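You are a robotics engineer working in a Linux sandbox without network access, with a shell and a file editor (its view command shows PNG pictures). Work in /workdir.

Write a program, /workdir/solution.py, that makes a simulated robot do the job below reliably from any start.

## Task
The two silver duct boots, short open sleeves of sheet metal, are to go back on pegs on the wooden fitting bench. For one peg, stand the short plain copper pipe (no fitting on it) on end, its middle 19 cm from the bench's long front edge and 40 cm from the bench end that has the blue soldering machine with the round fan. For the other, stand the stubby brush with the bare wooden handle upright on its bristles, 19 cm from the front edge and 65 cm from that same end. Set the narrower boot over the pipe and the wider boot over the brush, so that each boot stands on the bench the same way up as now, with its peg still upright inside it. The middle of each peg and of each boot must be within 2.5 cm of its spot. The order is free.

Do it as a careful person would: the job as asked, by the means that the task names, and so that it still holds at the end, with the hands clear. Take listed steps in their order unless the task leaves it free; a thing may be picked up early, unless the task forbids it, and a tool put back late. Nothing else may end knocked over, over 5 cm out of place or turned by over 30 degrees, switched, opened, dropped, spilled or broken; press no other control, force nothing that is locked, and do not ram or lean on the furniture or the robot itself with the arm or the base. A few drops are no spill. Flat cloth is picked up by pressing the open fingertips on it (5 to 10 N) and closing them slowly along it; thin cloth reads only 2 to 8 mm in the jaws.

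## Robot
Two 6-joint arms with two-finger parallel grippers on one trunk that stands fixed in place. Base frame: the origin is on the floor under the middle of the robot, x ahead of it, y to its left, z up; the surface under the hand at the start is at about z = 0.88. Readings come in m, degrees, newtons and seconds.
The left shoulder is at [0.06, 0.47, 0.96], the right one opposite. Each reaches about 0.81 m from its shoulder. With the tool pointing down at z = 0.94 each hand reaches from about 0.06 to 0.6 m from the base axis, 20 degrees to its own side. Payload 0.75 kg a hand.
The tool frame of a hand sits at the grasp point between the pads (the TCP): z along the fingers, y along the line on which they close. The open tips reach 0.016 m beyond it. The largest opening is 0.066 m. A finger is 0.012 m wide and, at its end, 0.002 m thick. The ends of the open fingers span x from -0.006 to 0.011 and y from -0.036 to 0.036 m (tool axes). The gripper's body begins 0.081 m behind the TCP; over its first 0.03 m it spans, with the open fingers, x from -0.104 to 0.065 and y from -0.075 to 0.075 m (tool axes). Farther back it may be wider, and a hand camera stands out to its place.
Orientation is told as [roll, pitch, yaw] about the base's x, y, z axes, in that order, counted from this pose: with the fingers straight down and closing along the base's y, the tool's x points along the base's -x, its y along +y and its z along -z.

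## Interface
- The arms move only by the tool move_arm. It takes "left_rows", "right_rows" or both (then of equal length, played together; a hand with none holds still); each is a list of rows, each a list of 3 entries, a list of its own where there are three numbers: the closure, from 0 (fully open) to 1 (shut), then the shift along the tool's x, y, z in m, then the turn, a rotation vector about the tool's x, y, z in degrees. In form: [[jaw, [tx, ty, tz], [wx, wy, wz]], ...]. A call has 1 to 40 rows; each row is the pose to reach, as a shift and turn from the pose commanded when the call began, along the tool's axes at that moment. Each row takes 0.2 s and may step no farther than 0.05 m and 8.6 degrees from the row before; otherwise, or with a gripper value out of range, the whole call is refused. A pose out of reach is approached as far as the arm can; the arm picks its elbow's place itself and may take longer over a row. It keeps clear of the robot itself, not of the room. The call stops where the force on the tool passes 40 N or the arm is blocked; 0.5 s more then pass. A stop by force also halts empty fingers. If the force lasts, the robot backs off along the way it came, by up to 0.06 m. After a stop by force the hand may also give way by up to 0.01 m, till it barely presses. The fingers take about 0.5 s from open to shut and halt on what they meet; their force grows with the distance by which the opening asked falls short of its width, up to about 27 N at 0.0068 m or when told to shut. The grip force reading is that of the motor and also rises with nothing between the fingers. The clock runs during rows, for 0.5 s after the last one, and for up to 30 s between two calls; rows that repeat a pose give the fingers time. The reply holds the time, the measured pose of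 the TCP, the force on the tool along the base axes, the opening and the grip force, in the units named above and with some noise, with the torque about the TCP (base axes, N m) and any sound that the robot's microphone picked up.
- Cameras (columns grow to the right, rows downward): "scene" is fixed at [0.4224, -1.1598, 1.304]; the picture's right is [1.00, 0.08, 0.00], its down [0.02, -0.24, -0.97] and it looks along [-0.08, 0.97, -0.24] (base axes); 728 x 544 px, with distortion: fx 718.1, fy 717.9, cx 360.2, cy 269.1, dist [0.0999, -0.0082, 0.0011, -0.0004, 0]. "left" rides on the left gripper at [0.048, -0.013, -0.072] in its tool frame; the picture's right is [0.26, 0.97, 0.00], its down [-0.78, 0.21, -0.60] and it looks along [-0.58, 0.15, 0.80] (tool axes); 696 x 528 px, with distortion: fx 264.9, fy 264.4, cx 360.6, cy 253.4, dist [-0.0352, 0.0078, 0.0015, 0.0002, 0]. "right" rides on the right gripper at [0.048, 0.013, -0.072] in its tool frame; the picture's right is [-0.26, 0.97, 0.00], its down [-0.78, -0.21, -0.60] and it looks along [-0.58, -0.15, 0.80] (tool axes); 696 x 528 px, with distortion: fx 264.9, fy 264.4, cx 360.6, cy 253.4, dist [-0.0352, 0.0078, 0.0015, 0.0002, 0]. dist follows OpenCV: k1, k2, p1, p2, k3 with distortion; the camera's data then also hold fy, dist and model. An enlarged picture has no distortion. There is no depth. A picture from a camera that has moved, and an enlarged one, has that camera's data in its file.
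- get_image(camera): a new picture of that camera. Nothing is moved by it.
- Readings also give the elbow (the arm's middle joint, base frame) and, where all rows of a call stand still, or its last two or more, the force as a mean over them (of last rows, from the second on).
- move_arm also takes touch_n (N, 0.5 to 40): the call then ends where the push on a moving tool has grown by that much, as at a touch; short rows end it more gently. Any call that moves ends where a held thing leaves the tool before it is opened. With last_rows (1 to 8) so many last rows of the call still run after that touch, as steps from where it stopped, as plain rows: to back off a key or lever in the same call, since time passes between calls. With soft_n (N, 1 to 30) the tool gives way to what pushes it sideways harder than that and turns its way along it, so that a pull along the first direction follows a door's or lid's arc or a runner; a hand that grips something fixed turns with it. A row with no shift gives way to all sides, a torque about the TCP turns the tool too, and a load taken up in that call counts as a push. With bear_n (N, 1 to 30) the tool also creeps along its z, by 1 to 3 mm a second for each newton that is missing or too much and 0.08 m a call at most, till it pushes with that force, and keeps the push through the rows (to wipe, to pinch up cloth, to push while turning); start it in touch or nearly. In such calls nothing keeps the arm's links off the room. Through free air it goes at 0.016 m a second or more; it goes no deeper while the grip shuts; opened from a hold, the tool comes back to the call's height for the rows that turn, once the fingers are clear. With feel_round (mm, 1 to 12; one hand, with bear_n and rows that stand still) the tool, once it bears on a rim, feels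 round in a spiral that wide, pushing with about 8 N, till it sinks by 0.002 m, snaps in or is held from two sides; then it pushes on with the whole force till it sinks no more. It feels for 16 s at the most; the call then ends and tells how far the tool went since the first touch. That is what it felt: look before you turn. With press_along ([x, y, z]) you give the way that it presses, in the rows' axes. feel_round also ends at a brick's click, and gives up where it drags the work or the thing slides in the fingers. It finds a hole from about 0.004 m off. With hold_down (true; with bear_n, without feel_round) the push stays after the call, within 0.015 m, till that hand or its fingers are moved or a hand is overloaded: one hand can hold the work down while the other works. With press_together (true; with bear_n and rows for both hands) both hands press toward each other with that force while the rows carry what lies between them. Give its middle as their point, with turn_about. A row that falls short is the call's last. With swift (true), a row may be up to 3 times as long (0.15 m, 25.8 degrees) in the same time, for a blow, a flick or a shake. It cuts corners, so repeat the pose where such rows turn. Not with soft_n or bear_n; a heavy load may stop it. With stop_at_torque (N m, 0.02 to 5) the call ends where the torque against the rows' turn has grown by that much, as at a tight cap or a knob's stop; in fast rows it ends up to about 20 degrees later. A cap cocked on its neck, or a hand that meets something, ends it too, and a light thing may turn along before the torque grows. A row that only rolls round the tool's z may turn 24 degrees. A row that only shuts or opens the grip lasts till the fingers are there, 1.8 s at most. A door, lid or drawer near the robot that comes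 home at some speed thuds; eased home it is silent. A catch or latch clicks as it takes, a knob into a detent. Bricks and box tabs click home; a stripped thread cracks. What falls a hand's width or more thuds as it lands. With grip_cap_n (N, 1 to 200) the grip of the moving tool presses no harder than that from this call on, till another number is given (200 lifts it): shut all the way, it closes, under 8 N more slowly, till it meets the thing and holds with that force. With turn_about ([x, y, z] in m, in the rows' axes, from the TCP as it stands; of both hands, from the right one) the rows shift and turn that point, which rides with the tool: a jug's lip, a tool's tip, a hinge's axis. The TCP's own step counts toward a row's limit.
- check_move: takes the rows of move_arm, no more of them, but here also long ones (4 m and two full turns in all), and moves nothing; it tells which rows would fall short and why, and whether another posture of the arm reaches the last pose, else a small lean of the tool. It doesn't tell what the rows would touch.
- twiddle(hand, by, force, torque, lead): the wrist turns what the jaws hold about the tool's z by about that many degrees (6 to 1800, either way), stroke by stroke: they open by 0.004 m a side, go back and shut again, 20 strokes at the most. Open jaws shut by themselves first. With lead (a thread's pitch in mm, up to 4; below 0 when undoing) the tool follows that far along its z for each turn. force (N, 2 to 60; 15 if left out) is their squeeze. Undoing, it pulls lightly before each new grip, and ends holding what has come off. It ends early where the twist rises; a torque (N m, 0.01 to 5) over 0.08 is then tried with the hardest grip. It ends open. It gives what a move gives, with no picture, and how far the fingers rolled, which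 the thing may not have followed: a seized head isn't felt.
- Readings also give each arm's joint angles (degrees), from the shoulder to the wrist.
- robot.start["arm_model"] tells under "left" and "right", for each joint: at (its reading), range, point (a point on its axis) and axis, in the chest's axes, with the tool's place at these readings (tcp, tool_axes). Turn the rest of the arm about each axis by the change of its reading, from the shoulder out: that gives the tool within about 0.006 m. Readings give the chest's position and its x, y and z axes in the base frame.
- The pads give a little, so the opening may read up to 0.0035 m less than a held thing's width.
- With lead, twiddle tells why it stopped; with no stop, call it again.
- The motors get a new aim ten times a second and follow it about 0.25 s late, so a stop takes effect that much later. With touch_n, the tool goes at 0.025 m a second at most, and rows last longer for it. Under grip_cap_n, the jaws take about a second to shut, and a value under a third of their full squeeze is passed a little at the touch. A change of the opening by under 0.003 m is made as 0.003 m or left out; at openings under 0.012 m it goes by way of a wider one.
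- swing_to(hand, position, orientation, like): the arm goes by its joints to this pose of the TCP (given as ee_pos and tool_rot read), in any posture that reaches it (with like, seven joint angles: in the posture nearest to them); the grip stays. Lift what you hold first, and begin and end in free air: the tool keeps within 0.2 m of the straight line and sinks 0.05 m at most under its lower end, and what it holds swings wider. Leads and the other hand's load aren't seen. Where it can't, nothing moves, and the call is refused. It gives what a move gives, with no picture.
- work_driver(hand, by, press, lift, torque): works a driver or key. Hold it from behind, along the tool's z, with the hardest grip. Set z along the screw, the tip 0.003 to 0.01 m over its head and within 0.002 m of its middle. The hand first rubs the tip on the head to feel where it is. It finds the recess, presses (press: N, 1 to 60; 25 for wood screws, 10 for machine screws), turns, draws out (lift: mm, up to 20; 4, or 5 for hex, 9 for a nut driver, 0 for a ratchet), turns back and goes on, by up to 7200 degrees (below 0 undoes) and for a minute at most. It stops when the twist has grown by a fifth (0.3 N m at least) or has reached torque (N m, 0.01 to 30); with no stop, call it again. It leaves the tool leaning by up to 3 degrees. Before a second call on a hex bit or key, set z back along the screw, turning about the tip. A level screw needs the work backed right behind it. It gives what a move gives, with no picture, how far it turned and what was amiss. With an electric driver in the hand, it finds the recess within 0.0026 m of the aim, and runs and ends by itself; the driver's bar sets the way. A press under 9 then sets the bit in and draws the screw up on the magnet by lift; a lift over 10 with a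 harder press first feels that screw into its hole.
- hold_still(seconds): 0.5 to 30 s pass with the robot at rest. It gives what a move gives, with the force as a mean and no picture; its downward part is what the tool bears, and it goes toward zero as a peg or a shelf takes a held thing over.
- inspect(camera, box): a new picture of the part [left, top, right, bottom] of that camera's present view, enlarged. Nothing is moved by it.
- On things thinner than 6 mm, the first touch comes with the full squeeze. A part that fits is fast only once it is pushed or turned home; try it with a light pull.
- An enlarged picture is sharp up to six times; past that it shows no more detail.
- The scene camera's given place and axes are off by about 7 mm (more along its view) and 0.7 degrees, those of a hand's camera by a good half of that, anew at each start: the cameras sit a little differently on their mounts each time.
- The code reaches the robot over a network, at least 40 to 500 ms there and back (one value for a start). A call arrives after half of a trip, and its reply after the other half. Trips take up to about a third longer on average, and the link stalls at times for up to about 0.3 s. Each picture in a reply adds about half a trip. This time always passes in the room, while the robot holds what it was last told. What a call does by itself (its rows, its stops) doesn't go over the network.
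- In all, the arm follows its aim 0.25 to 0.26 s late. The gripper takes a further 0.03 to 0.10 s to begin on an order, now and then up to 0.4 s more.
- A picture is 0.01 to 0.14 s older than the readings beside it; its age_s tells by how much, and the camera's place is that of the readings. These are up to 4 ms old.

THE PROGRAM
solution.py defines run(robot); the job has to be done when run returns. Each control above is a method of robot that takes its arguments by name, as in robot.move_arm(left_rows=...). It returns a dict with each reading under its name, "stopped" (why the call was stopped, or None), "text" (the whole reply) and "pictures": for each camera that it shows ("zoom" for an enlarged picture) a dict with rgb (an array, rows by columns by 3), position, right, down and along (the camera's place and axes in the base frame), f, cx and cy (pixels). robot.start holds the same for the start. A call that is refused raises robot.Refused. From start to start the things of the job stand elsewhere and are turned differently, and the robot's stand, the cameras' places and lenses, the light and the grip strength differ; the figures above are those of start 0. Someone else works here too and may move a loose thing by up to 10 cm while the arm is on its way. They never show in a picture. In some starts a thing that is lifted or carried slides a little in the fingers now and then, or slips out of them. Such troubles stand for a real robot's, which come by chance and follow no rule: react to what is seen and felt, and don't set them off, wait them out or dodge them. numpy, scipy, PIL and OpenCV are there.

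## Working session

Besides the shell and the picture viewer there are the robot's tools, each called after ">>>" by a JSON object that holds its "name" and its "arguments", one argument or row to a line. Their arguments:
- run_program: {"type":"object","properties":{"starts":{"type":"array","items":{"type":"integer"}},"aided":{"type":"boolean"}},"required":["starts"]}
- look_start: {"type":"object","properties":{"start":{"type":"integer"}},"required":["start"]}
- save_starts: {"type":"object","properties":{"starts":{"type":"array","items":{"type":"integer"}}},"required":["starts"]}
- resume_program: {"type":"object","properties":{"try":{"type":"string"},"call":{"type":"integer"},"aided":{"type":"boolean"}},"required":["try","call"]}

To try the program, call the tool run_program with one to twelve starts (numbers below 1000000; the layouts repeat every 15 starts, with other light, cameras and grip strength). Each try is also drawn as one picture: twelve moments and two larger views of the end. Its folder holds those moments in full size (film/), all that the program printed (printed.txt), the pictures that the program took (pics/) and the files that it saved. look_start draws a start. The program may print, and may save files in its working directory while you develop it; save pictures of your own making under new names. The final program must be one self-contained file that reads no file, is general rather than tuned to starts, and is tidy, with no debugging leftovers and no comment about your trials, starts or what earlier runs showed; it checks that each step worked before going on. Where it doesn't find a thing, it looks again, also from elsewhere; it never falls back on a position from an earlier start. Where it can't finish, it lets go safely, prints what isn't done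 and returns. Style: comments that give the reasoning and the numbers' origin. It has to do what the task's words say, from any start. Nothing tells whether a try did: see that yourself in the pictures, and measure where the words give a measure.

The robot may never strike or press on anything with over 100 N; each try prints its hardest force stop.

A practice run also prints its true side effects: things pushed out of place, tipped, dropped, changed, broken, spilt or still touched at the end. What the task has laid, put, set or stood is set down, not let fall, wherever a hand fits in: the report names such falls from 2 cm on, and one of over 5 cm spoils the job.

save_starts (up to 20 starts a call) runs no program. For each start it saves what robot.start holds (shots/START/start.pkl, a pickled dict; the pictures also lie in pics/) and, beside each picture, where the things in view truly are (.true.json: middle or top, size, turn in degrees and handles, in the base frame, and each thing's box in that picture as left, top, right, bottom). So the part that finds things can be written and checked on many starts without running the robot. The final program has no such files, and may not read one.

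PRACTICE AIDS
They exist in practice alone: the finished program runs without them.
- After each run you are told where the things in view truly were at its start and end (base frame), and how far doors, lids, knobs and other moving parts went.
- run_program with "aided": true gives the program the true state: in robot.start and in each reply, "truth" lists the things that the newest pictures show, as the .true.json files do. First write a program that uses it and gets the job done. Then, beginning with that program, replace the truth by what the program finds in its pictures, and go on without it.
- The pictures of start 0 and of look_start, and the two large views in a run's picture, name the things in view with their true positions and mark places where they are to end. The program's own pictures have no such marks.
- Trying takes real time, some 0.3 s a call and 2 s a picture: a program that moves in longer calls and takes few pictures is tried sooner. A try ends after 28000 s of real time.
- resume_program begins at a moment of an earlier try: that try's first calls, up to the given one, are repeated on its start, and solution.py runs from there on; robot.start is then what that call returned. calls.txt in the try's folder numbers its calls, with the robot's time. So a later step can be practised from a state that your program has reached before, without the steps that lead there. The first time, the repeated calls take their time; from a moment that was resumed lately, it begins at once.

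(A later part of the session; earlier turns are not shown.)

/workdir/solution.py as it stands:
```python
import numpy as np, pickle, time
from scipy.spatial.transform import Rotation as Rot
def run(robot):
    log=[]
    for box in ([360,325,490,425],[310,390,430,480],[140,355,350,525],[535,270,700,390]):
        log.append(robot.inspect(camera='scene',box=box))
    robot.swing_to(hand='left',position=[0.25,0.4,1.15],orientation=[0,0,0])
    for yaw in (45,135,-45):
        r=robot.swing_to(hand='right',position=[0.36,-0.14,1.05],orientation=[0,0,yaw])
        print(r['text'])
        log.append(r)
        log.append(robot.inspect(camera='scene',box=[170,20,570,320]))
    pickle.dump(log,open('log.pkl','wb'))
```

```bash
cd /workdir; python3 -c "
import pickle,numpy as np
from PIL import Image
L=pickle.load(open('runs/003_start8/log.pkl','rb'))
Z=[r['pictures']['zoom'] for r in L if 'zoom' in r.get('pictures',{})]
for z in Z: print({a:(b if a!='rgb' else b.shape) for a,b in z.items()})
ims=[Image.fromarray(z['rgb']) for z in Z]
M=Image.new('RGB',(1600,1300))
for j,im in enumerate(ims[:4]): M.paste(im,((j%2)*800,(j//2)*650))
M.save('/tmp/z1.png')
M=Image.new('RGB',(2200,600))
for j,im in enumerate(ims[4:]): M.paste(im.point(lambda v:255*(v/255)**0.6),(j*730,0))
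M.save('/tmp/z2.png')
"
```

```text
{'position': array([ 0.8734, -0.5947,  1.1658]), 'right': array([0.7065, 0.7077, 0.    ]), 'down': array([ 0.1209, -0.1207, -0.9853]), 'along': array([-0.6973,  0.6961, -0.1708]), 'f': 3919.3, 'cx': 11.6, 'cy': -303.8, 'age_s': 0.044, 'rgb': (543, 728, 3)}
{'position': array([ 0.8734, -0.5947,  1.1658]), 'right': array([0.7065, 0.7077, 0.    ]), 'down': array([ 0.1209, -0.1207, -0.9853]), 'along': array([-0.6973,  0.6961, -0.1708]), 'f': 4373.9, 'cx': 304.3, 'cy': -731.9, 'age_s': 0.028, 'rgb': (543, 728, 3)}
{'position': array([ 0.8734, -0.5947,  1.1658]), 'right': array([0.7065, 0.7077, 0.    ]), 'down': array([ 0.1209, -0.1207, -0.9853]), 'along': array([-0.6973,  0.6961, -0.1708]), 'f': 2325.1, 'cx': 732.8, 'cy': -275.0, 'age_s': 0.021, 'rgb': (543, 728, 3)}
{'position': array([ 0.8734, -0.5947,  1.1658]), 'right': array([0.7065, 0.7077, 0.    ]), 'down': array([ 0.1209, -0.1207, -0.9853]), 'along': array([-0.6973,  0.6961, -0.1708]), 'f': 3272.2, 'cx': -789.6, 'cy': -3.4, 'age_s': 0.038, 'rgb': (543, 728, 3)}
{'position': array([ 0.8734, -0.5947,  1.1658]), 'right': array([0.7065, 0.7077, 0.    ]), 'down': array([ 0.1209, -0.1207, -0.9853]), 'along': array([-0.6973,  0.6961, -0.1708]), 'f': 1310.6, 'cx': 346.3, 'cy': 449.9, 'age_s': 0.026, 'rgb': (543, 728, 3)}
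{'position': array([ 0.8734, -0.5947,  1.1658]), 'right': array([0.7065, 0.7077, 0.    ]), 'down': array([ 0.1209, -0.1207, -0.9853]), 'along': array([-0.6973,  0.6961, -0.1708]), 'f': 1310.6, 'cx': 346.3, 'cy': 449.9, 'age_s': 0.035, 'rgb': (543, 728, 3)}
{'position': array([ 0.8734, -0.5947,  1.1658]), 'right': array([0.7065, 0.7077, 0.    ]), 'down': array([ 0.1209, -0.1207, -0.9853]), 'along': array([-0.6973,  0.6961, -0.1708]), 'f': 1310.6, 'cx': 346.3, 'cy': 449.9, 'age_s': 0.029, 'rgb': (543, 728, 3)}
```

View /tmp/z1.png

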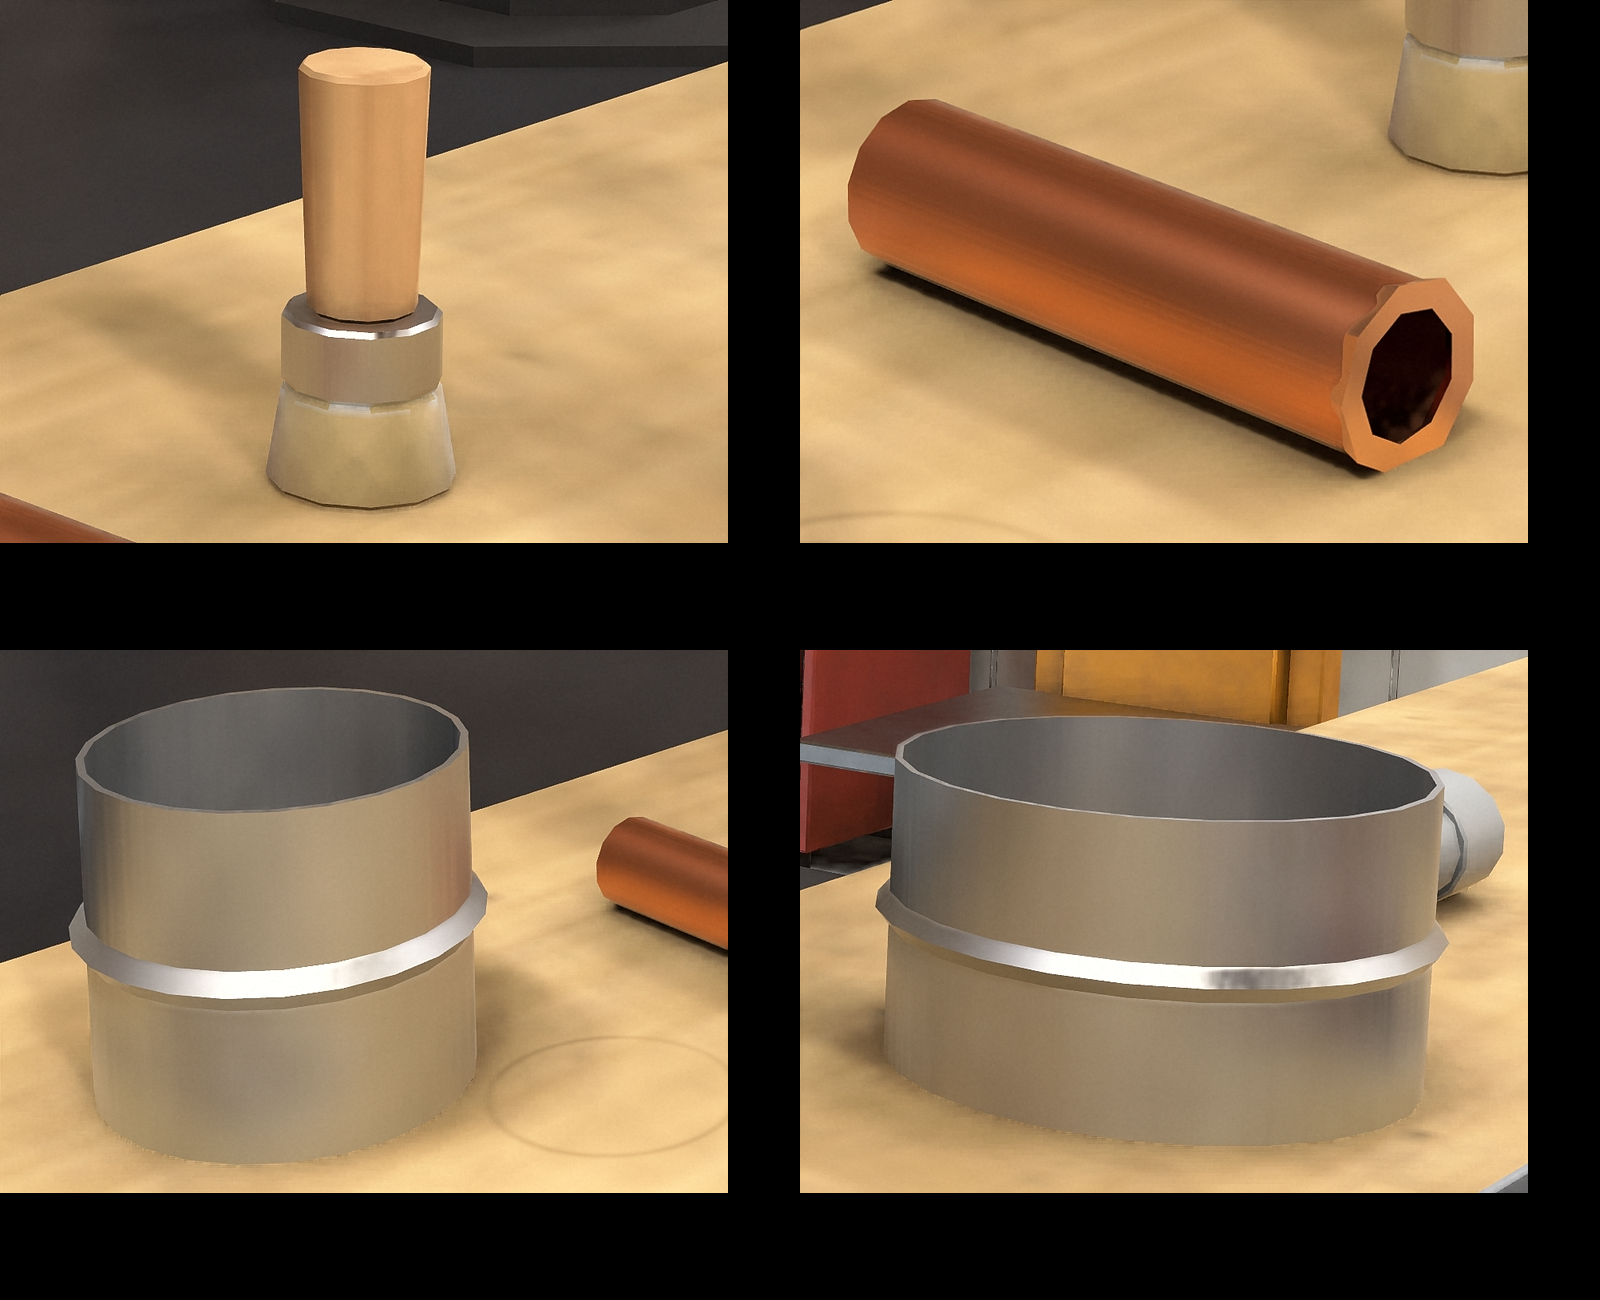

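View /tmp/z2.png

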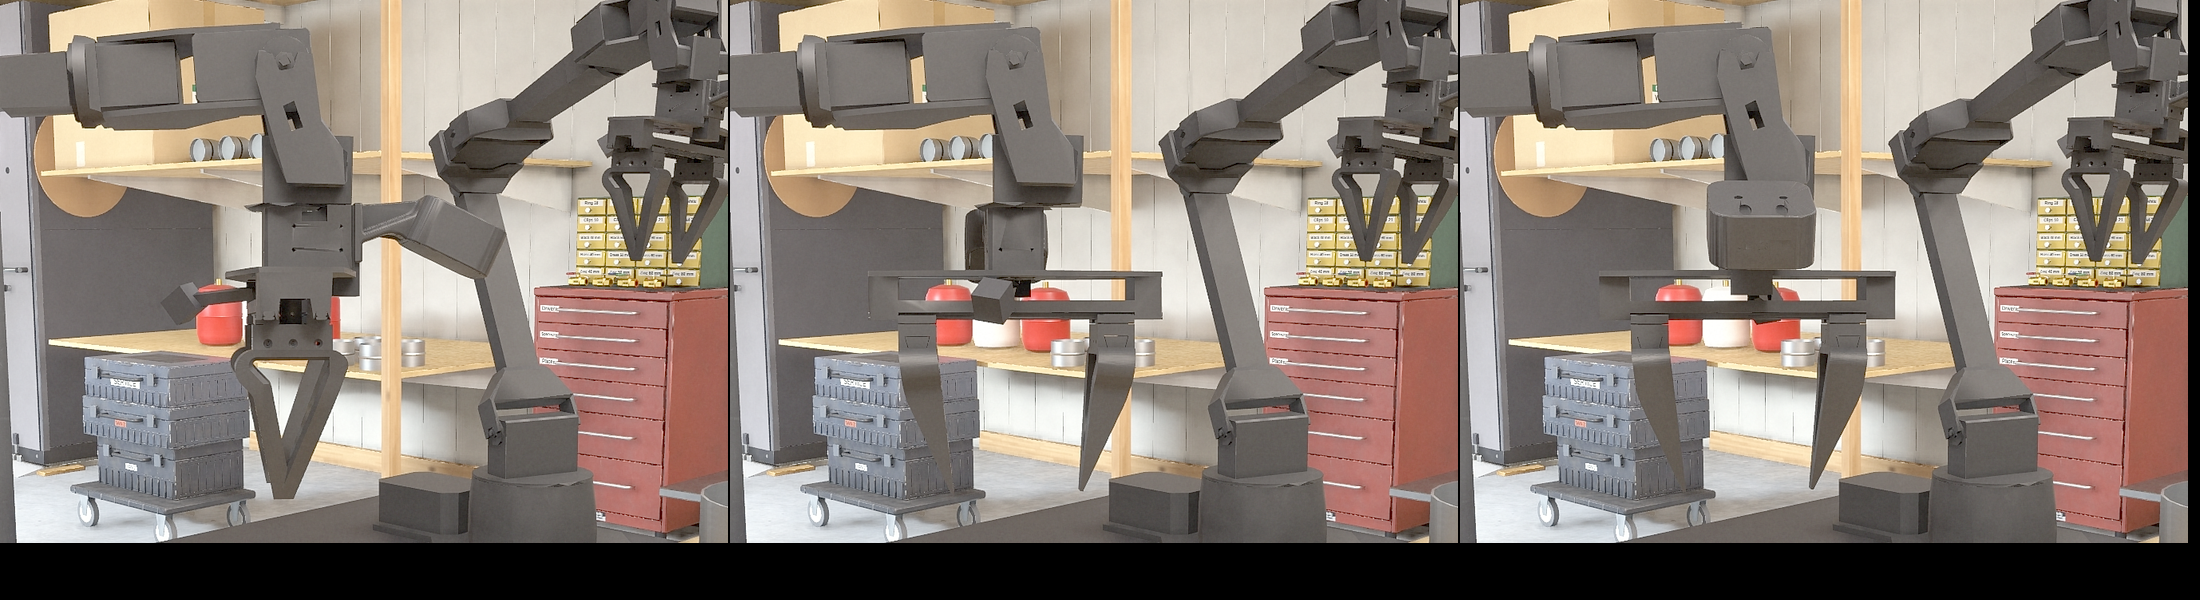

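```bash
cd /workdir
cat > dev/motion.py <<'EOF'
import numpy as np
from scipy.spatial.transform import Rotation

UP = np.array([0.0, 0.0, 1.0])
TOOL_DOWN = np.diag([-1.0, 1.0, -1.0])      # the tool's axes at roll = pitch = yaw = 0


def unit(v):
    v = np.asarray(v, float)
    return v / np.maximum(np.linalg.norm(v, axis=-1, keepdims=True), 1e-12)


def turn(axis, degrees):
    return Rotation.from_rotvec(np.multiply.outer(np.radians(degrees), unit(axis))).as_matrix()


def frame(rot=np.eye(3), pos=(0, 0, 0)):
    rot, pos = np.asarray(rot, float), np.asarray(pos, float)
    T = np.zeros(np.broadcast_shapes(rot.shape[:-2], pos.shape[:-1]) + (4, 4))
    T[..., :3, :3], T[..., :3, 3], T[..., 3, 3] = rot, pos, 1.0
    return T


def inv(T):
    return np.linalg.inv(T)


def apply(T, points):
    return np.asarray(points) @ np.swapaxes(T[..., :3, :3], -1, -2) + T[..., None, :3, 3]


def shifted(T, by):
    return frame(pos=by) @ T


def tool_pose(pos, roll=0, pitch=0, yaw=0):
    return frame(Rotation.from_euler("xyz", [roll, pitch, yaw], degrees=True).as_matrix() @ TOOL_DOWN, pos)


def apart(A, B):
    """Distance (m) and angle (degrees) between two poses."""
    return (np.linalg.norm(A[:3, 3] - B[:3, 3]),
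            np.degrees(Rotation.from_matrix(A[:3, :3].T @ B[:3, :3]).magnitude()))


def between(A, B, step=0.02, step_deg=5.0):
    """Poses on the straight way from A (left out) to B."""
    far, angle = apart(A, B)
    n = int(max(far / step, angle / step_deg)) + 1
    s = np.arange(1, n + 1)[:, None] / n
    w = Rotation.from_matrix(A[:3, :3].T @ B[:3, :3]).as_rotvec()
    return frame(A[:3, :3] @ Rotation.from_rotvec(s * w).as_matrix(), A[:3, 3] + s * (B[:3, 3] - A[:3, 3]))


class Kinematics:
    """Waist, shoulder and elbow place the wrist's centre; roll, pitch and roll turn the tool."""
    MOVING = [0, 1, 3, 4, 5, 6]     # the model's third joint is a dummy

    def __init__(self, model, chest):
        self.at = np.array(model["at"])[self.MOVING]
        self.limits = np.array(model["range"])[self.MOVING]
        self.axes = unit(np.array(model["axis"])[self.MOVING] @ chest[:3, :3].T)
        self.points = apply(chest, np.array(model["point"])[self.MOVING])
        self.tool = chest @ frame(Rotation.from_matrix(np.array(model["tool_axes"]).T).as_matrix(), model["tcp"])
        self.shoulder, elbow, wrist = self.points[[1, 2, 4]]
        self.upper, self.fore = np.linalg.norm(elbow - self.shoulder), np.linalg.norm(wrist - elbow)
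        self.hand = np.linalg.norm(self.tool[:3, 3] - wrist)
        self.zero = np.zeros(6)
        self.sign = np.ones(6)
        # Signs of the joints against the plain angles of _angles, from the given axes.
        out = unit((wrist - self.shoulder) * [1, 1, 0])
        side = np.cross(UP, out)
        plain = [UP, side, side, wrist - elbow, side, self.tool[:3, 2]]
        self.sign = np.sign(np.sum(self.axes * plain, axis=1))
        self.zero = self.at - self.sign * self._angles(self.tool[None])[0][0, 0]

    def _angles(self, T):
        """Plain angles (poses x two wrist postures x 6), the elbows and the reach left over."""
        z = T[:, :3, 2]
        d = T[:, :3, 3] - self.hand * z - self.shoulder
        heading = np.arctan2(d[:, 1], d[:, 0])
        out = np.stack([np.cos(heading), np.sin(heading), 0 * heading], -1)
        side = np.cross(UP, out)
        far = np.linalg.norm(d, axis=1)
        rise = np.arcsin(d[:, 2] / far)
        a = np.arccos(np.clip((self.upper**2 + far**2 - self.fore**2) / (2 * self.upper * far), -1, 1))
        b = np.arccos(np.clip((self.fore**2 + far**2 - self.upper**2) / (2 * self.fore * far), -1, 1))
        elbow = self.shoulder + self.upper * (np.cos(rise + a)[:, None] * out + np.sin(rise + a)[:, None] * UP)
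        fore = np.cos(rise - b)[:, None] * out + np.sin(rise - b)[:, None] * UP
        postures = []
        for flip in (1, -1):
            hinge = flip * unit(np.cross(fore, z))
            roll = np.arctan2(np.sum(np.cross(side, hinge) * fore, 1), np.sum(side * hinge, 1))
            pitch = flip * np.arccos(np.clip(np.sum(fore * z, 1), -1, 1))
            spin = np.arctan2(np.sum(np.cross(hinge, T[:, :3, 1]) * z, 1), np.sum(hinge * T[:, :3, 1], 1))
            postures.append(np.stack([heading, -(rise + a), a + b, roll, pitch, spin], -1))
        return np.degrees(np.stack(postures, 1)), elbow, self.upper + self.fore - far

    def solve(self, T):
        angles, elbow, spare = self._angles(T.reshape(-1, 4, 4))
        return (self.zero + self.sign * angles + 180) % 360 - 180, elbow, spare

    def forward(self, q):
        q = np.atleast_2d(q)
        T = frame(pos=np.zeros((len(q), 3)))
        for i in range(6):
            R = turn(self.axes[i], q[:, i] - self.at[i])
            T = T @ frame(R, self.points[i] - R @ self.points[i])
        return T @ self.tool
EOF
cat > /tmp/t.py <<'EOF'
import sys; sys.path.insert(0,'/workdir/dev')
from motion import *
import pickle
L=pickle.load(open('/workdir/runs/002_start1/log.pkl','rb'))
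s=L[0][1]
chest=frame(np.array(s['chest axes']).T,s['chest position'])
np.set_printoptions(precision=3,suppress=True,linewidth=200)
for h in ['left','right']:
    K=Kinematics(s['arm_model'][h],chest); print(K.sign,K.zero,K.upper,K.fore,K.hand)
    for tag,r in L:
        if h+'_ee_pos' not in r: continue
        T=tool_pose(r[h+'_ee_pos'],*r[h+'_tool_rot']); q=np.array(r[h+'_joint angles'])[K.MOVING]
        print(np.round(K.solve(T)[0][0,0]-q,1),np.round(apart(K.forward(q)[0],T),4))
print(L[1][1].keys()); print(L[2][1]); print(L[3][1].keys())
EOF
python3 /tmp/t.py | cut -c1-600 | uniq
```

```text
[-1.  1.  1. -1.  1. -1.] [-0.009 78.805 11.179  0.038  0.044 -0.048] 0.3058818235855148 0.30001778280628627 0.19971484671901585
[-0.  -0.1  0.1  0.  -0.1  0. ] [0.001 0.067]
[-0.  -0.1  0.1  0.   0.   0. ] [0.001 0.068]
[ 0.  -0.1  0.  -0.  -0.   0. ] [0.    0.081]
[ 0.1 -0.   0.  -0.1  0.   0.1] [0.    0.075]
[ 0.   0.  -0.   0.   0.1  0. ] [0.    0.086]
[-0.1 -0.  -0.1  0.   0.  -0. ] [0.001 0.045]
[-0.1  0.  -0.   0.  -0.  -0. ] [0.    0.046]
[-0.1 -0.   0.   0.  -0.  -0. ] [0.    0.046]
[-0.  -0.  -0.1  0.   0.   0. ] [0.001 0.13 ]
[-0.   0.1 -0.1  0.   0.   0. ] [0.    0.046]
[-0.   0.  -0.1  0.   0.1  0. ] [0.001 0.046]
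[ 0.1  0.  -0.   0.   0.1  0. ] [0.001 0.098]
[ 0.  -0.   0.   0.1  0.  -0. ] [0.001 0.098]
[ 0.   0.   0.   0.1  0.1 -0. ] [0.001 0.146]
[-0.  -0.1  0.  -0.   0.1 -0. ] [0.001 0.048]
[-0.1 -0.1 -0.   0.1 -0.1 -0.1] [0.001 0.143]
[1. 1. 1. 1. 1. 1.] [-0.002 78.785 11.228  0.041  0.018 -0.041] 0.3058086656718544 0.3000283653256805 0.19980913392535385
[ 0.  -0.   0.   0.  -0.1 -0. ] [0.    0.088]
[ 0.  -0.   0.   0.1 -0.1 -0. ] [0.    0.099]
[ 0.  -0.  -0.   0.1 -0.1 -0. ] [0.    0.099]
[ 0.1 -0.  -0.   0.   0.   0. ] [0.001 0.07 ]
[ 0.  -0.  -0.1 -0.   0.1 -0. ] [0.001 0.097]
[ 0.1  0.1 -0.1  0.   0.  -0. ] [0.001 0.094]
[ 0.   0.  -0.1 -0.   0.   0. ] [0.001 0.105]
[ 0.   0.3 -0.6 -0.   0.4  0. ] [0.    0.092]
[ 0.1  0.3 -0.5  0.   0.4 -0. ] [0.001 0.157]
[ 0.   0.   0.   0.1 -0.   0.1] [0.001 0.074]
[-0.   0.  -0.   0.   0.   0.1] [0.    0.086]
[-0.  -0.  -0.   0.1  0.  -0.1] [0.001 0.099]
[ 0.1 -0.   0.  -0.4  0.1  0.4] [0.001 0.028]
[ 0.  -0.   0.1  0.  -0.1  0.1] [0.001 0.026]
[ 0.   0.  -0.1 -0.1  0.   0.2] [0.    0.105]
[ 0.   0.1 -0.   0.  -0.1  0.1] [0.   0.03]
dict_keys(['stopped', 'text', 'time', 'left_ee_pos', 'left_tool_rot', 'left_contact_force', 'left_mean force', 'left_wrist_torque', 'left_grip_width', 'left_gripper_force', 'left_joint angles', 'left_elbow', 'right_ee_pos', 'right_tool_rot', 'right_contact_force', 'right_mean force', 'right_wrist_torque', 'right_grip_width', 'right_gripper_force', 'right_joint angles', 'right_elbow', 'chest position', 'chest axes', 'truth', 'pictures'])
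{'stopped': None, 'text': 'right hand would fall short: row 1 (row 1: joint 5 at its end (1 is at the shoulder); short by 0.356 m and 0.0 degrees; no clear posture reaches the last pose from here)', 'right hand would fall short': 'row 1 (row 1: joint 5 at its end (1 is at the shoulder); short by 0.356 m and 0.0 degrees; no clear posture reaches the last pose from here)', 'truth': [{'name': 'rough pipe end', 'centre': [0.355, -0.18, 0.893], 'size': [0.028, 0.027, 0.11], 'yaw': 90.0, 'tilt': 90, 'foot_top_z': [0.88, 0.907]}, {'name': 'fitting bench', 'top': [0.33, 0.7, 0.88], 'size': [2.2, 0.22]
dict_keys(['stopped', 'text', 'taken', 'truth', 'pictures'])
```

```bash
cd /workdir; cat > dev/aided1.py <<'EOF'
import pickle
BENCH_Z=0.88
LOG=[]
def box(x,y,z,n=(2,2,2)):
    return np.stack(np.meshgrid(*[np.linspace(*r,k) for r,k in zip((x,y,z),n)]),-1).reshape(-1,3)
BODY=np.vstack([box((-.035,.033),(-.075,.075),(-.103,-.076),(3,7,2)),box((.045,.066),(-.024,.024),(-.095,-.07),(2,3,2)),
    box((-.112,-.057),(-.026,.026),(-.14,-.098),(3,3,2)),box((-.028,.028),(-.028,.028),(-.23,-.12),(2,2,5))])
def fingers(opening):
    pts=[]
    for z,half,thick in ((.016,.007,.003),(-.009,.016,.013),(-.035,.024,.023),(-.058,.031,.027)):
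        pts+=[(x,s*(opening/2+y),z) for x in (-half,0,half) for y in (0,thick) for s in (1,-1)]
    return np.array(pts)
SIZE={'pipe':(.014,.11),'brush':(.0185,.085),'narrow':(.055,.09),'wide':(.08,.09)}
WALL={'narrow':.05,'wide':.075}
def gap(points,name,T):
    r,h=SIZE[name]
    p=(points-T[:3,3])@T[:3,:3]
    a=np.hypot(p[...,0],p[...,1])-r; b=np.abs(p[...,2]-h/2)-h/2
    return (np.hypot(np.maximum(a,0),np.maximum(b,0))+np.minimum(np.maximum(a,b),0)).min(-1)
class Arm:
    def __init__(s,robot,side):
        s.robot,s.side=robot,side
        st=robot.start
        s.kin=Kinematics(st['arm_model'][side],frame(np.array(st['chest axes']).T,st['chest position']))
        s.read(st); s.jaw=0.; s.cmd=s.pose.copy()
    def read(s,r):
        s.pose=tool_pose(r[s.side+'_ee_pos'],*r[s.side+'_tool_rot']); s.q=np.array(r[s.side+'_joint angles'])[s.kin.MOVING]
        s.width=r[s.side+'_grip_width']; s.force=np.array(r[s.side+'_contact_force']); s.r=r
    def play(s,poses,tag='',**kw):
        for k in range(0,len(poses),40):
            base=s.pose if k==0 else poses[k-1]
            D=inv(base)@poses[k:k+40]
            rows=[[float(s.jaw),d[:3,3].tolist(),Rotation.from_matrix(d[:3,:3]).as_rotvec(degrees=True).tolist()] for d in D]
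            r=s.robot.move_arm(**{s.side+'_rows':rows},**kw); s.cmd=s.cmd@D[-1]; s.read(r)
            LOG.append(('move',s.side,tag,s.cmd.copy(),r))
            e=s.pose[:3,3]-poses[-1][:3,3]
            print(f"{r['time']:6.1f} {s.side} {tag:10s} pos {np.round(s.pose[:3,3],4)} err {np.round(e*1000,1)} {apart(s.pose,poses[-1])[1]:.1f}deg lag {np.round((s.pose-s.cmd)[:3,3]*1000,1)} F {s.force} w {s.width} g {r[s.side+'_gripper_force']} q {s.q}",r['stopped'] or '',[l for l in r['text'].split('\n') if not l.startswith(('time','left','right','chest'))] or '')
            if r['stopped']: return r['stopped']
    def line(s,T,tag='',step=0.025,**kw):
        return s.play(between(s.pose,T,step,6),tag,**kw)
    def settle(s,T,tol=0.002,n=3):
        for _ in range(n):
            d,a=apart(s.pose,T)
            if d<tol and a<1: break
            s.line(T,'settle')
    def travel(s,T,tag='travel'):
        q=s.kin.solve(T)[0][0]
        q=q[np.argmin(np.abs(q-s.q).max(1)+1000*((q<s.kin.limits[:,0])|(q>s.kin.limits[:,1])).any(1))]
        P=s.kin.forward(s.q+np.linspace(0,1,201)[:,None]*(q-s.q))
        cost=np.cumsum([0]+[max(d/0.035,a/7) for d,a in (apart(P[i],P[i+1]) for i in range(200))])
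        n=int(cost[-1])+1
        idx=np.minimum(np.searchsorted(cost,np.arange(1,n+1)/n*cost[-1]),200)
        print('   travel lowest',P[:,2,3].min())
        return s.play(P[idx],tag)
    def grip(s,jaw,**kw):
        s.jaw=jaw
        return s.play(np.array([s.pose]*2),'grip',**kw)
    def strain(s,T):
        """cost of poses for the joints, per wrist posture"""
        q,elbow,spare=s.kin.solve(T)
        m=np.minimum(q-s.kin.limits[:,0],s.kin.limits[:,1]-q).min(-1)
        c=np.maximum(0,12-m)**2/64+np.maximum(0,25-np.abs(q[...,4]))**2/150+(np.maximum(0,0.03-spare)/0.02)[:,None]**2
        return c+100*((m<2)|(spare<0.004)[:,None]),q
def crowding(T,opening,things,skip):
    body=apply(T,BODY); allp=np.concatenate([body,apply(T,fingers(opening))],-2)
    c=(np.maximum(0,0.03-(body[...,2].min(-1)-BENCH_Z))/0.015)**2
    for n,P in things.items():
        g=gap(body if n==skip else allp,n,P)
        c=c+(np.maximum(0,0.025-g)/0.012)**2
    return c
def grasps(name,P):
    out=[]
    if abs(P[2,2])<0.5:
        phi=np.degrees(np.arctan2(-P[2,1],-P[2,0]))
        for h in (.06,.07,.08):
            for a in (60,65,70,80,90):
                for fl in (0,1):
                    out.append((tool_pose((0,0,h),0,a if fl else -a,phi+180*fl),fl*1.0+(h-.06)*10+abs(a-65)/30,(h,a,phi,fl)))
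    else:
        for a in (0,15,30,45) if name in WALL else (0,15,30,40,50):
            for phi in range(0,360,15):
                if name in WALL:
                    for side in (1,-1):
                        n=side*WALL[name]*np.array([-np.sin(np.radians(phi)),np.cos(np.radians(phi)),0])
                        out.append((tool_pose(n+[0,0,.08],0,-a,phi),a/60,(a,phi,side)))
                else: out.append((tool_pose((0,0,.066),0,-a,phi),a/100,(a,phi)))
    return out
def plan(arms,name,things,spot,lift):
    P=things[name]; gs=grasps(name,P); G=np.array([g[0] for g in gs]); best=None
    opening=0.04 if name in WALL else 0.066
    for arm in arms:
        pick=P@G
        c=np.array([g[1] for g in gs])+crowding(pick,opening,things,name)
        if name in WALL: c+=np.array([0.5*(g[2][2]!=(1 if arm.side=='right' else -1)) for g in gs])
        s1,q1=arm.strain(pick); s2,_=arm.strain(shifted(pick,UP*lift))
        cp=c+(s1+s2)[:,0]
        keep=np.argsort(cp)[:60]
        for psi in range(0,360,15):
            goal=frame(turn(UP,psi),spot); place=goal@G[keep]
            s3,q3=arm.strain(place); s4,_=arm.strain(shifted(place,UP*lift))
            t=cp[keep]+(s3+s4)[:,0]+crowding(place,opening,{**things,name:goal},name)+np.abs(q3[:,0]-q1[keep,0]).max(1)/150+np.abs(q1[keep,0,5])/200
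            i=np.argmin(t)
            if best is None or t[i]<best[0]: best=(t[i],arm,G[keep[i]],goal,gs[keep[i]][2],q1[keep[i],0],q3[i,0])
    print('plan',name,round(best[0],2),best[1].side,best[4],np.round(best[5]),np.round(best[6]))
    return best[1:4]
NAMES={'pipe':'rough pipe end','brush':'paste brush','narrow':'hundred millimetre duct collar','wide':'hundred and fifty millimetre duct collar'}
TRUE={}
def note(r):
    for t in r.get('truth',[]): TRUE[t['name']]=t
def true_things():
    out={}
    for n,full in NAMES.items():
        t=TRUE[full]; R=np.eye(3)
        if t['tilt']>45:
            R=turn(UP,t['yaw']-90)@turn([0,1,0],90)
        out[n]=frame(R,np.array(t['centre'])-R[:,2]*SIZE[n][1]/2)
    return out
def run(robot):
    np.set_printoptions(suppress=True,linewidth=250)
    LOG.append(('start',robot.start))
    try: job(robot)
    finally: pickle.dump(LOG,open('log.pkl','wb'))
def job(robot):
    note(robot.start)
    arms=[Arm(robot,'left'),Arm(robot,'right')]; L,R=arms
    def pic(arm,tag,name=None):
        r=robot.get_image(camera=arm.side if arm else 'scene'); note(r)
        LOG.append(('pic',arm.side if arm else 'scene',tag,arm.pose.copy() if arm else None,r,arm.r if arm else None))
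        if name: print('      truth',tag,{k:v for k,v in TRUE[NAMES[name]].items() if k in('centre','yaw','tilt','foot_top_z')})
    def zoom(tag,p,name):
        c=robot.start['pictures']['scene']; d=p-c['position']; z=d@c['along']
        u,v=c['cx']+c['f']*(d@c['right'])/z,c['cy']+c['f']*(d@c['down'])/z; w=0.11*c['f']/z
        try:
            r=robot.inspect(camera='scene',box=[int(max(0,u-w*1.3)),int(max(0,v-w)),int(min(728,u+w*1.3)),int(min(544,v+w))]); note(r); LOG.append(('zoom',tag,r))
        except robot.Refused as e: print(e)
    def park(a):
        sg=1 if a.side=='left' else -1
        a.travel(tool_pose((0.30,0.42*sg,1.16),0,0,-25*sg),'park')
    L.line(shifted(L.pose,UP*0.03)); L.travel(tool_pose((0.30,0.2,1.15),0,0,0)); pic(L,'survey'); park(L); pic(L,'park')
    for p,pi,yaw in (((0.28,-0.2,1.15),0,0),((0.30,-0.45,1.17),0,0),((0.42,-0.42,1.15),0,20)):
        R.travel(tool_pose(p,0,pi,yaw)); pic(R,'survey')
    park(R); pic(R,'park'); pic(None,'parked')
    tray=TRUE['rough pipe end']['centre']; corner=np.array([tray[0]-0.155,tray[1]-0.40,BENCH_Z])
    spots={'pipe':corner+[.19,.40,0],'brush':corner+[.19,.65,0]}; spots['narrow']=spots['pipe']; spots['wide']=spots['brush']
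    for name,lift in (('brush',0.03),('pipe',0.05),('narrow',0.135),('wide',0.11)):
        things=true_things()
        arm,G,goal=plan(arms,name,things,spots[name],lift)
        other=L if arm is R else R
        pick=things[name]@G
        back=unit(-pick[:3,2]+UP) if name!='pipe' else UP
        arm.jaw=0.0
        arm.travel(shifted(pick,back*0.06+UP*(0.04 if name!='pipe' else 0.08))); pic(arm,name+'_high',name)
        arm.line(shifted(pick,back*0.05),'hover'); pic(arm,name+'_hover',name)
        pick=true_things()[name]@G
        if name in WALL: arm.jaw=0.4
        arm.line(shifted(pick,back*0.035),'hover'); arm.settle(shifted(pick,back*0.035))
        if name=='pipe': pick=shifted(pick,UP*0.005)
        arm.line(pick,'down',step=0.01); arm.settle(pick); pic(arm,name+'_around',name)
        arm.grip(1.0); pic(arm,name+'_gripped',name); zoom(name+'_gripped',arm.pose[:3,3],name)
        held=inv(arm.pose)@true_things()[name]
        arm.line(shifted(arm.pose,UP*lift),'lift',step=0.015); pic(arm,name+'_lifted',name); zoom(name+'_lifted',arm.pose[:3,3]-UP*0.02,name)
        place=goal@inv(held)
        arm.line(shifted(place,UP*lift),'carry',step=0.02); arm.settle(shifted(place,UP*lift)); pic(arm,name+'_over',name); pic(other,name+'_over_other')
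        arm.line(shifted(place,UP*0.02),'lower',step=0.012); arm.settle(shifted(place,UP*0.02)); pic(arm,name+'_low',name)
        arm.line(shifted(place,-UP*0.012),'touch',step=0.004,touch_n=8); pic(arm,name+'_down',name); zoom(name+'_down',spots[name]+UP*0.07,name)
        arm.grip(0.78 if name in WALL else 0.3); pic(arm,name+'_open',name)
        back=unit(-place[:3,2]+UP*0.3) if name not in WALL else UP
        arm.line(shifted(arm.pose,back*0.06),'away',step=0.012)
        arm.jaw=0
        arm.line(shifted(arm.pose,UP*0.07),'up'); pic(arm,name+'_after',name)
        park(arm)
    pic(L,'end'); pic(R,'end'); pic(None,'end')
    print(spots)
EOF
cat dev/motion.py dev/aided1.py > solution.py
cat > /tmp/t.py <<'EOF'
import sys,json; sys.path.insert(0,'/workdir')
from solution import *
import time
class Rb: pass
for i in range(15):
    rb=Rb(); rb.start=pickle.load(open(f'/workdir/shots/{i}/start.pkl','rb'))
    for c in ['scene','left','right']: note({'truth':json.load(open(f'/workdir/shots/{i}/pics/000_{c}.true.json'))['things']})
    arms=[Arm(rb,'left'),Arm(rb,'right')]
    tray=TRUE['rough pipe end']['centre']; corner=np.array([tray[0]-0.155,tray[1]-0.40,BENCH_Z])
    spots={'pipe':corner+[.19,.40,0],'brush':corner+[.19,.65,0]}; spots['narrow']=spots['pipe']; spots['wide']=spots['brush']
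    things=true_things(); t=time.time()
    for name,lift in (('brush',0.03),('pipe',0.05),('narrow',0.135),('wide',0.11)):
        arm,G,goal=plan(arms,name,things,spots[name],lift); things[name]=goal
    print(i,time.time()-t)
EOF
python3 /tmp/t.py | sed 's/np.float64//'
```

```text
plan brush 0.61 left (30, 315) [ 67.  41.  55. -13.  57.  27.] [ 53.  25.  81. -23.  51.  49.]
plan pipe 11.25 right (0.06, 80, (-0.0), 0) [37. 30. 80.  6. 78. 35.] [ 59.  51.  65. -67. 110. 122.]
plan narrow 3.67 right (0, 75, 1) [ 29.  17.  87.   0.  77. -46.] [ 41.  18.  86.   0.  77. -49.]
plan wide 0.36 left (0, 300, -1) [ 42.   9.  98.   0.  73. -18.] [ 51.  28.  70.   0.  83. -54.]
0 0.314730167388916
plan brush 0.32 left (15, 300) [67. 36. 59. -2. 70.  7.] [53. 24. 79. -6. 63. 25.]
plan pipe 0.79 right (0.06, 65, (-0.0), 0) [37. 31. 82. 15. 88. 34.] [ 66.  25. 103. -67.  79. 126.]
plan narrow 3.55 right (0, 30, 1) [ 30.  -9. 120.   0.  69.   0.] [ 47.  13.  93.   0.  75. -28.]
plan wide 0.32 left (0, 315, -1) [ 47. -10. 120.   0.  69.   2.] [ 57.  24.  75.   0.  81. -33.]
1 0.3121824264526367
plan brush 0.36 left (15, 285) [67. 40. 53.  2. 72. -9.] [ 48.  25.  78.   8.  64. -30.]
plan pipe 0.79 right (0.06, 65, (-0.0), 0) [37. 31. 82. 15. 88. 34.] [ 66.  25. 103. -67.  79. 126.]
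plan narrow 3.59 right (0, 30, 1) [ 29. -16. 127.   0.  70.  -1.] [ 47.  13.  93.   0.  75. -28.]
plan wide 0.28 left (0, 300, -1) [ 56.  -3. 113.   0.  70.  -4.] [ 57.  24.  75.   0.  81. -33.]
2 0.31967926025390625
plan brush 2.07 right (30, 45) [ 48.   9. 106.  -3.  35.   5.] [54. 47. 43.  4. 60. -7.]
plan pipe 0.75 right (0.06, 65, (-0.0), 0) [34. 39. 67. 14. 95. 32.] [ 57.  44.  67. -56. 103. 121.]
plan narrow 3.54 right (0, 15, 1) [18. 17. 86.  0. 77.  3.] [ 43.  22.  79.   0.  79. -17.]
plan wide 0.36 left (0, 285, -1) [ 50.   8. 100.   0.  73. -25.] [ 51.  28.  70.   0.  83. -54.]
3 0.3248617649078369
plan brush 0.34 left (15, 300) [63. 40. 53. -1. 72.  3.] [53. 25. 79. -6. 63. 25.]
plan pipe 0.79 right (0.06, 65, (-0.0), 0) [37. 31. 82. 15. 88. 34.] [ 66.  25. 103. -67.  79. 126.]
plan narrow 3.56 right (0, 45, 1) [ 44. -11. 122.   0.  69.  -1.] [ 47.  13.  93.   0.  75. -28.]
plan wide 0.33 left (0, 315, -1) [ 50.  -8. 118.   0.  69.   5.] [ 57.  24.  75.   0.  81. -33.]
4 0.33532142639160156
plan brush 0.98 left (40, 300) [62. 46. 49. -1. 45.  2.] [ 58.  27.  82. -42.  55.  78.]
plan pipe 0.76 right (0.06, 65, (-0.0), 0) [34. 39. 67. 14. 95. 32.] [ 57.  44.  67. -56. 103. 121.]
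plan narrow 3.59 right (0, 30, 1) [ 28.  -5. 115.   0.  70.  -2.] [ 42.  19.  83.   0.  78. -33.]
plan wide 0.37 left (0, 300, -1) [ 44.   4. 105.   0.  71. -16.] [ 51.  28.  70.   0.  83. -54.]
5 0.3497121334075928
plan brush 0.38 left (15, 300) [67. 35. 61. -2. 69.  7.] [ 45.  17.  91.   5.  58. -17.]
plan pipe 0.75 right (0.06, 65, (-0.0), 0) [41. 37. 71. 16. 92. 39.] [ 67.  40.  75. -58.  97. 122.]
plan narrow 3.62 right (0, 60, 1) [ 58. -10. 121.   0.  69.  -2.] [ 51.  18.  85.   0.  77. -40.]
plan wide 0.19 left (0, 315, -1) [ 47.   2. 108.   0.  71.   2.] [ 55.  20.  82.   0.  78. -20.]
6 0.33577632904052734
plan brush 0.27 left (15, 300) [66. 39. 53. -2. 72.  6.] [55. 32. 66. -3. 67. 10.]
plan pipe 0.82 right (0.06, 65, (-0.0), 0) [32. 26. 90. 13. 86. 29.] [ 62.  18. 114. -69.  75. 130.]
plan narrow 3.54 right (0, 15, 1) [ 17. -10. 121.   0.  69.   2.] [ 43.   9.  99.   0.  73. -17.]
plan wide 0.45 left (0, 285, -1) [ 65.  -6. 117.   0.  70. -10.] [ 57.  28.  69.   0.  83. -63.]
7 0.32860612869262695
plan brush 0.35 left (15, 300) [56. 40. 53.  1. 72. -4.] [ 41.  24.  80.   6.  62. -21.]
plan pipe 0.73 right (0.06, 65, (-0.0), 0) [ 38.  46.  54.  15. 100.  38.] [ 62.  44.  67. -61.  95. 116.]
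plan narrow 3.69 right (0, 45, 1) [ 40.   3. 105.   0.  71.  -5.] [ 46.  24.  75.   0.  81. -44.]
plan wide 0.22 left (0, 315, -1) [ 35.  10.  97.   0.  73. -10.] [ 50.  26.  73.   0.  81. -25.]
8 0.3287816047668457
plan brush 0.67 right (30, 45) [ 45.  -1. 119.   0.  32.  -0.] [54. 36. 63. -5. 51. 11.]
plan pipe 9.82 right (0.06, 65, (-0.0), 0) [29. 33. 77. 12. 92. 27.] [ 51.  44.  67. -51. 110. 127.]
plan narrow 3.47 right (0, 30, 1) [ 28.   7. 101.   0.  72.  -2.] [39. 18. 85.  0. 77. -6.]
plan wide 0.75 left (15, 300, -1) [ 46.   0. 111.   5.  55. -17.] [ 50.  30.  68.  13.  74. -58.]
9 0.3267862796783447
plan brush 0.3 left (15, 300) [63. 36. 60. -1. 69.  3.] [ 49.  24.  80.   3.  62. -12.]
plan pipe 0.79 right (0.06, 65, (-0.0), 0) [37. 31. 82. 15. 88. 34.] [ 66.  25. 103. -67.  79. 126.]
plan narrow 3.58 right (0, 45, 1) [ 44. -14. 125.   0.  69.  -1.] [ 47.  13.  93.   0.  75. -28.]
plan wide 0.24 left (0, 300, -1) [ 58.   1. 108.   0.  71.  -2.] [ 57.  24.  75.   0.  81. -33.]
10 0.347104549407959
plan brush 0.63 left (40, 300) [60. 40. 61.  0. 40. -0.] [ 42.  19.  95.  24.  29. -35.]
plan pipe 0.75 right (0.06, 65, (-0.0), 0) [34. 39. 67. 14. 95. 32.] [ 57.  44.  67. -56. 103. 121.]
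plan narrow 3.6 right (0, 45, 1) [ 41.  -4. 115.   0.  70.  -4.] [ 42.  19.  83.   0.  78. -33.]
plan wide 0.38 left (0, 315, -1) [ 32.   9.  98.   0.  73. -13.] [ 51.  28.  70.   0.  83. -54.]
11 0.3518216609954834
plan brush 0.38 left (15, 300) [68. 40. 52. -2. 73.  8.] [53. 25. 79. -6. 63. 25.]
plan pipe 0.79 right (0.06, 65, (-0.0), 0) [37. 31. 82. 15. 88. 34.] [ 66.  25. 103. -67.  79. 126.]
plan narrow 3.57 right (0, 15, 1) [ 17.   5. 103.   0.  72.   2.] [47. 22. 78.  0. 79. 32.]
plan wide 0.23 left (0, 300, -1) [ 59.   2. 107.   0.  71.  -1.] [ 57.  24.  75.   0.  81. -33.]
12 0.3353452682495117
plan brush 0.44 left (30, 300) [61. 34. 67. -1. 49.  1.] [47. 22. 87. -1. 41.  3.]
plan pipe 0.76 right (0.06, 65, (-0.0), 0) [34. 39. 67. 14. 95. 32.] [ 57.  44.  67. -56. 103. 121.]
plan narrow 3.55 right (0, 15, 1) [21.  9. 98.  0. 73.  6.] [ 43.  22.  79.   0.  79. -17.]
plan wide 0.39 left (0, 315, -1) [ 43.  -3. 113.   0.  70.  -2.] [ 51.  28.  70.   0.  83. -54.]
13 0.3320915699005127
plan brush 0.3 left (15, 300) [66. 35. 62. -2. 69.  7.] [53. 25. 79. -6. 63. 25.]
plan pipe 4.07 right (0.06, 65, (-0.0), 0) [37. 31. 82. 15. 88. 34.] [ 65.  25. 103. -67.  79. 126.]
plan narrow 3.48 right (0, 30, 1) [ 32.   6. 101.   0.  72.   2.] [ 48.  15.  89.   0.  76. -12.]
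plan wide 0.27 left (0, 315, -1) [ 47.  -3. 113.   0.  70.   2.] [ 57.  24.  75.   0.  81. -33.]
14 0.33797168731689453
```

>>> {"name": "run_program", "arguments": {
  "starts": [1],
  "aided": true
}}

```text
start 1: the program ran to its end; ended at 150 s after 140 calls; force stops 0; side effects: none; picture: runs/004_start1/film.png
truly, at the start (base frame, m): rough pipe end middle [0.355, -0.18, 0.893], turned 90.0 degrees; fitting bench top [0.33, 0.7, 0.88], turned 90.0 degrees; paste brush middle [0.29, -0.058, 0.922], turned -100.0 degrees; hundred millimetre duct collar middle [0.336, -0.368, 0.925], turned -64.0 degrees; hundred and fifty millimetre duct collar middle [0.309, 0.31, 0.925], turned 174.0 degrees; lugged cable middle [0.555, 0.138, 0.891], turned -90.0 degrees; lugged cable middle [0.6, 0.138, 0.891], turned -90.0 degrees; cable tray middle [0.6, 0.21, 0.89], turned -90.0 degrees; sleeved cable middle [0.555, 0.282, 0.891], turned -90.0 degrees; lugged cable middle [0.645, 0.138, 0.891], turned -90.0 degrees; sleeved cable middle [0.6, 0.282, 0.891], turned -90.0 degrees
truly, at the end (base frame, m): rough pipe end middle [0.396, -0.177, 0.935], turned 61.0 degrees; fitting bench top [0.33, 0.7, 0.88], turned 90.0 degrees; paste brush middle [0.392, 0.067, 0.922], turned -69.0 degrees; hundred millimetre duct collar middle [0.386, -0.184, 0.925], turned -37.0 degrees; hundred and fifty millimetre duct collar middle [0.386, 0.064, 0.925], turned 125.0 degrees; forty millimetre plastic elbow middle [0.35, 0.48, 0.902], turned 90.0 degrees; sleeved cable middle [0.555, 0.282, 0.891], turned -90.0 degrees; solder reel middle [0.6, -0.46, 0.9], turned 90.0 degrees; press joint middle [0.531, 0.65, 0.898], turned -89.0 degrees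; sleeved cable middle [0.6, 0.282, 0.891], turned -90.0 degrees; press joint middle [0.577, 0.65, 0.898], turned -91.0 degrees; sleeved cable middle [0.645, 0.282, 0.891], turned -90.0 degrees
] err [ 0.  -1.1 -9. ] 1.4deg lag [ 0.7 -2.1 -9.1] F [  8.4 -11.7   2.5] w 0.0057 g 28.4 q [ 57.5  24.9  72.4  -0.3  84.1 -32.5]  
 136.2 left settle     pos [0.3135 0.0722 0.9682] err [-1.2 -0.6 -9.5] 1.1deg lag [ -0.3  -2.8 -18.6] F [ 12.7 -21.    1.9] w 0.0057 g 28.1 q [ 57.5  24.4  73.3   0.   83.3 -32.1]  
 137.2 left settle     pos [0.3131 0.0736 0.9739] err [-1.6  0.8 -3.8] 0.5deg lag [ -1.6  -2.2 -22.4] F [ -0.2  -1.3 -10.4] w 0.0057 g 27.9 q [ 57.4  23.6  73.5   0.   83.4 -32.1]  
 138.1 left settle     pos [0.3149 0.0742 0.9773] err [ 0.2  1.4 -0.4] 0.2deg lag [ -1.3  -0.9 -22.9] F [ 3.6 -4.  -8.3] w 0.0057 g 28.0 q [ 57.3  23.3  73.4  -0.2  83.5 -32.6]  
      truth wide_low {'centre': [0.389, 0.072, 0.945], 'yaw': 125.0, 'tilt': 1, 'foot_top_z': [0.899, 0.991]}
 139.8 left touch      pos [0.3158 0.0734 0.9777] err [ 1.1  0.6 32. ] 0.4deg lag [-1.3  0.8  9. ] F [-0.7  1.7 -1.7] w 0.0057 g 28.2 q [ 57.3  23.2  73.4  -0.4  83.2 -32.6] stopped in row 3 (left hand): the force on the tool changed by as much as was asked; the commanded pose now lies on the row's line, as far along as the tool got ["stopped in row 3 (left hand): the force on the tool changed by as much as was asked; the commanded pose now lies on the row's line, as far along as the tool got"]
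      truth wide_down {'centre': [0.39, 0.071, 0.946], 'yaw': 125.0, 'tilt': 1, 'foot_top_z': [0.9, 0.992]}
 141.8 left grip       pos [0.3149 0.0745 0.978 ] err [-0.9  1.1  0.3] 0.4deg lag [-2.2  1.9  9.3] F [-2.4  3.9 -1.3] w 0.0147 g 0.2 q [ 57.3  23.2  73.4  -0.3  83.5 -32.6]  
      truth wide_open {'centre': [0.386, 0.064, 0.925], 'yaw': 125.0, 'tilt': 0, 'foot_top_z': [0.88, 0.97]}
 144.1 left away       pos [0.3149 0.0745 1.0335] err [ 0.   0.  -4.5] 0.2deg lag [-0.2 -0.4  4.9] F [-6.   9.8 -8. ] w 0.0147 g 0.1 q [ 57.4  23.1  62.9  -0.4  94.4 -32.6]  
 145.5 left up         pos [0.3129 0.077  1.1125] err [-2.   2.5  9. ] 0.9deg lag [ 0.3 -0.8 14. ] F [-12.2  21.1 -14. ] w 0.0658 g 0.1 q [ 57.4  26.2  42.4  -0.4 110.9 -32.6]  
      truth wide_after {'centre': [0.386, 0.064, 0.925], 'yaw': 125.0, 'tilt': 0, 'foot_top_z': [0.88, 0.97]}
   travel lowest 1.1125920832812484
 148.8 left park       pos [0.3058 0.4177 1.1562] err [ 5.7 -2.2 -3.9] 1.0deg lag [ 8.5 -4.1 20. ] F [11.3 -3.4 10.4] w 0.0658 g 0.1 q [ 11.6 -17.1  89.3   0.5 108.6 -13.8]  
{'pipe': array([ 0.39, -0.18,  0.88]), 'brush': array([0.39, 0.07, 0.88]), 'narrow': array([ 0.39, -0.18,  0.88]), 'wide': array([0.39, 0.07, 0.88])}
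```

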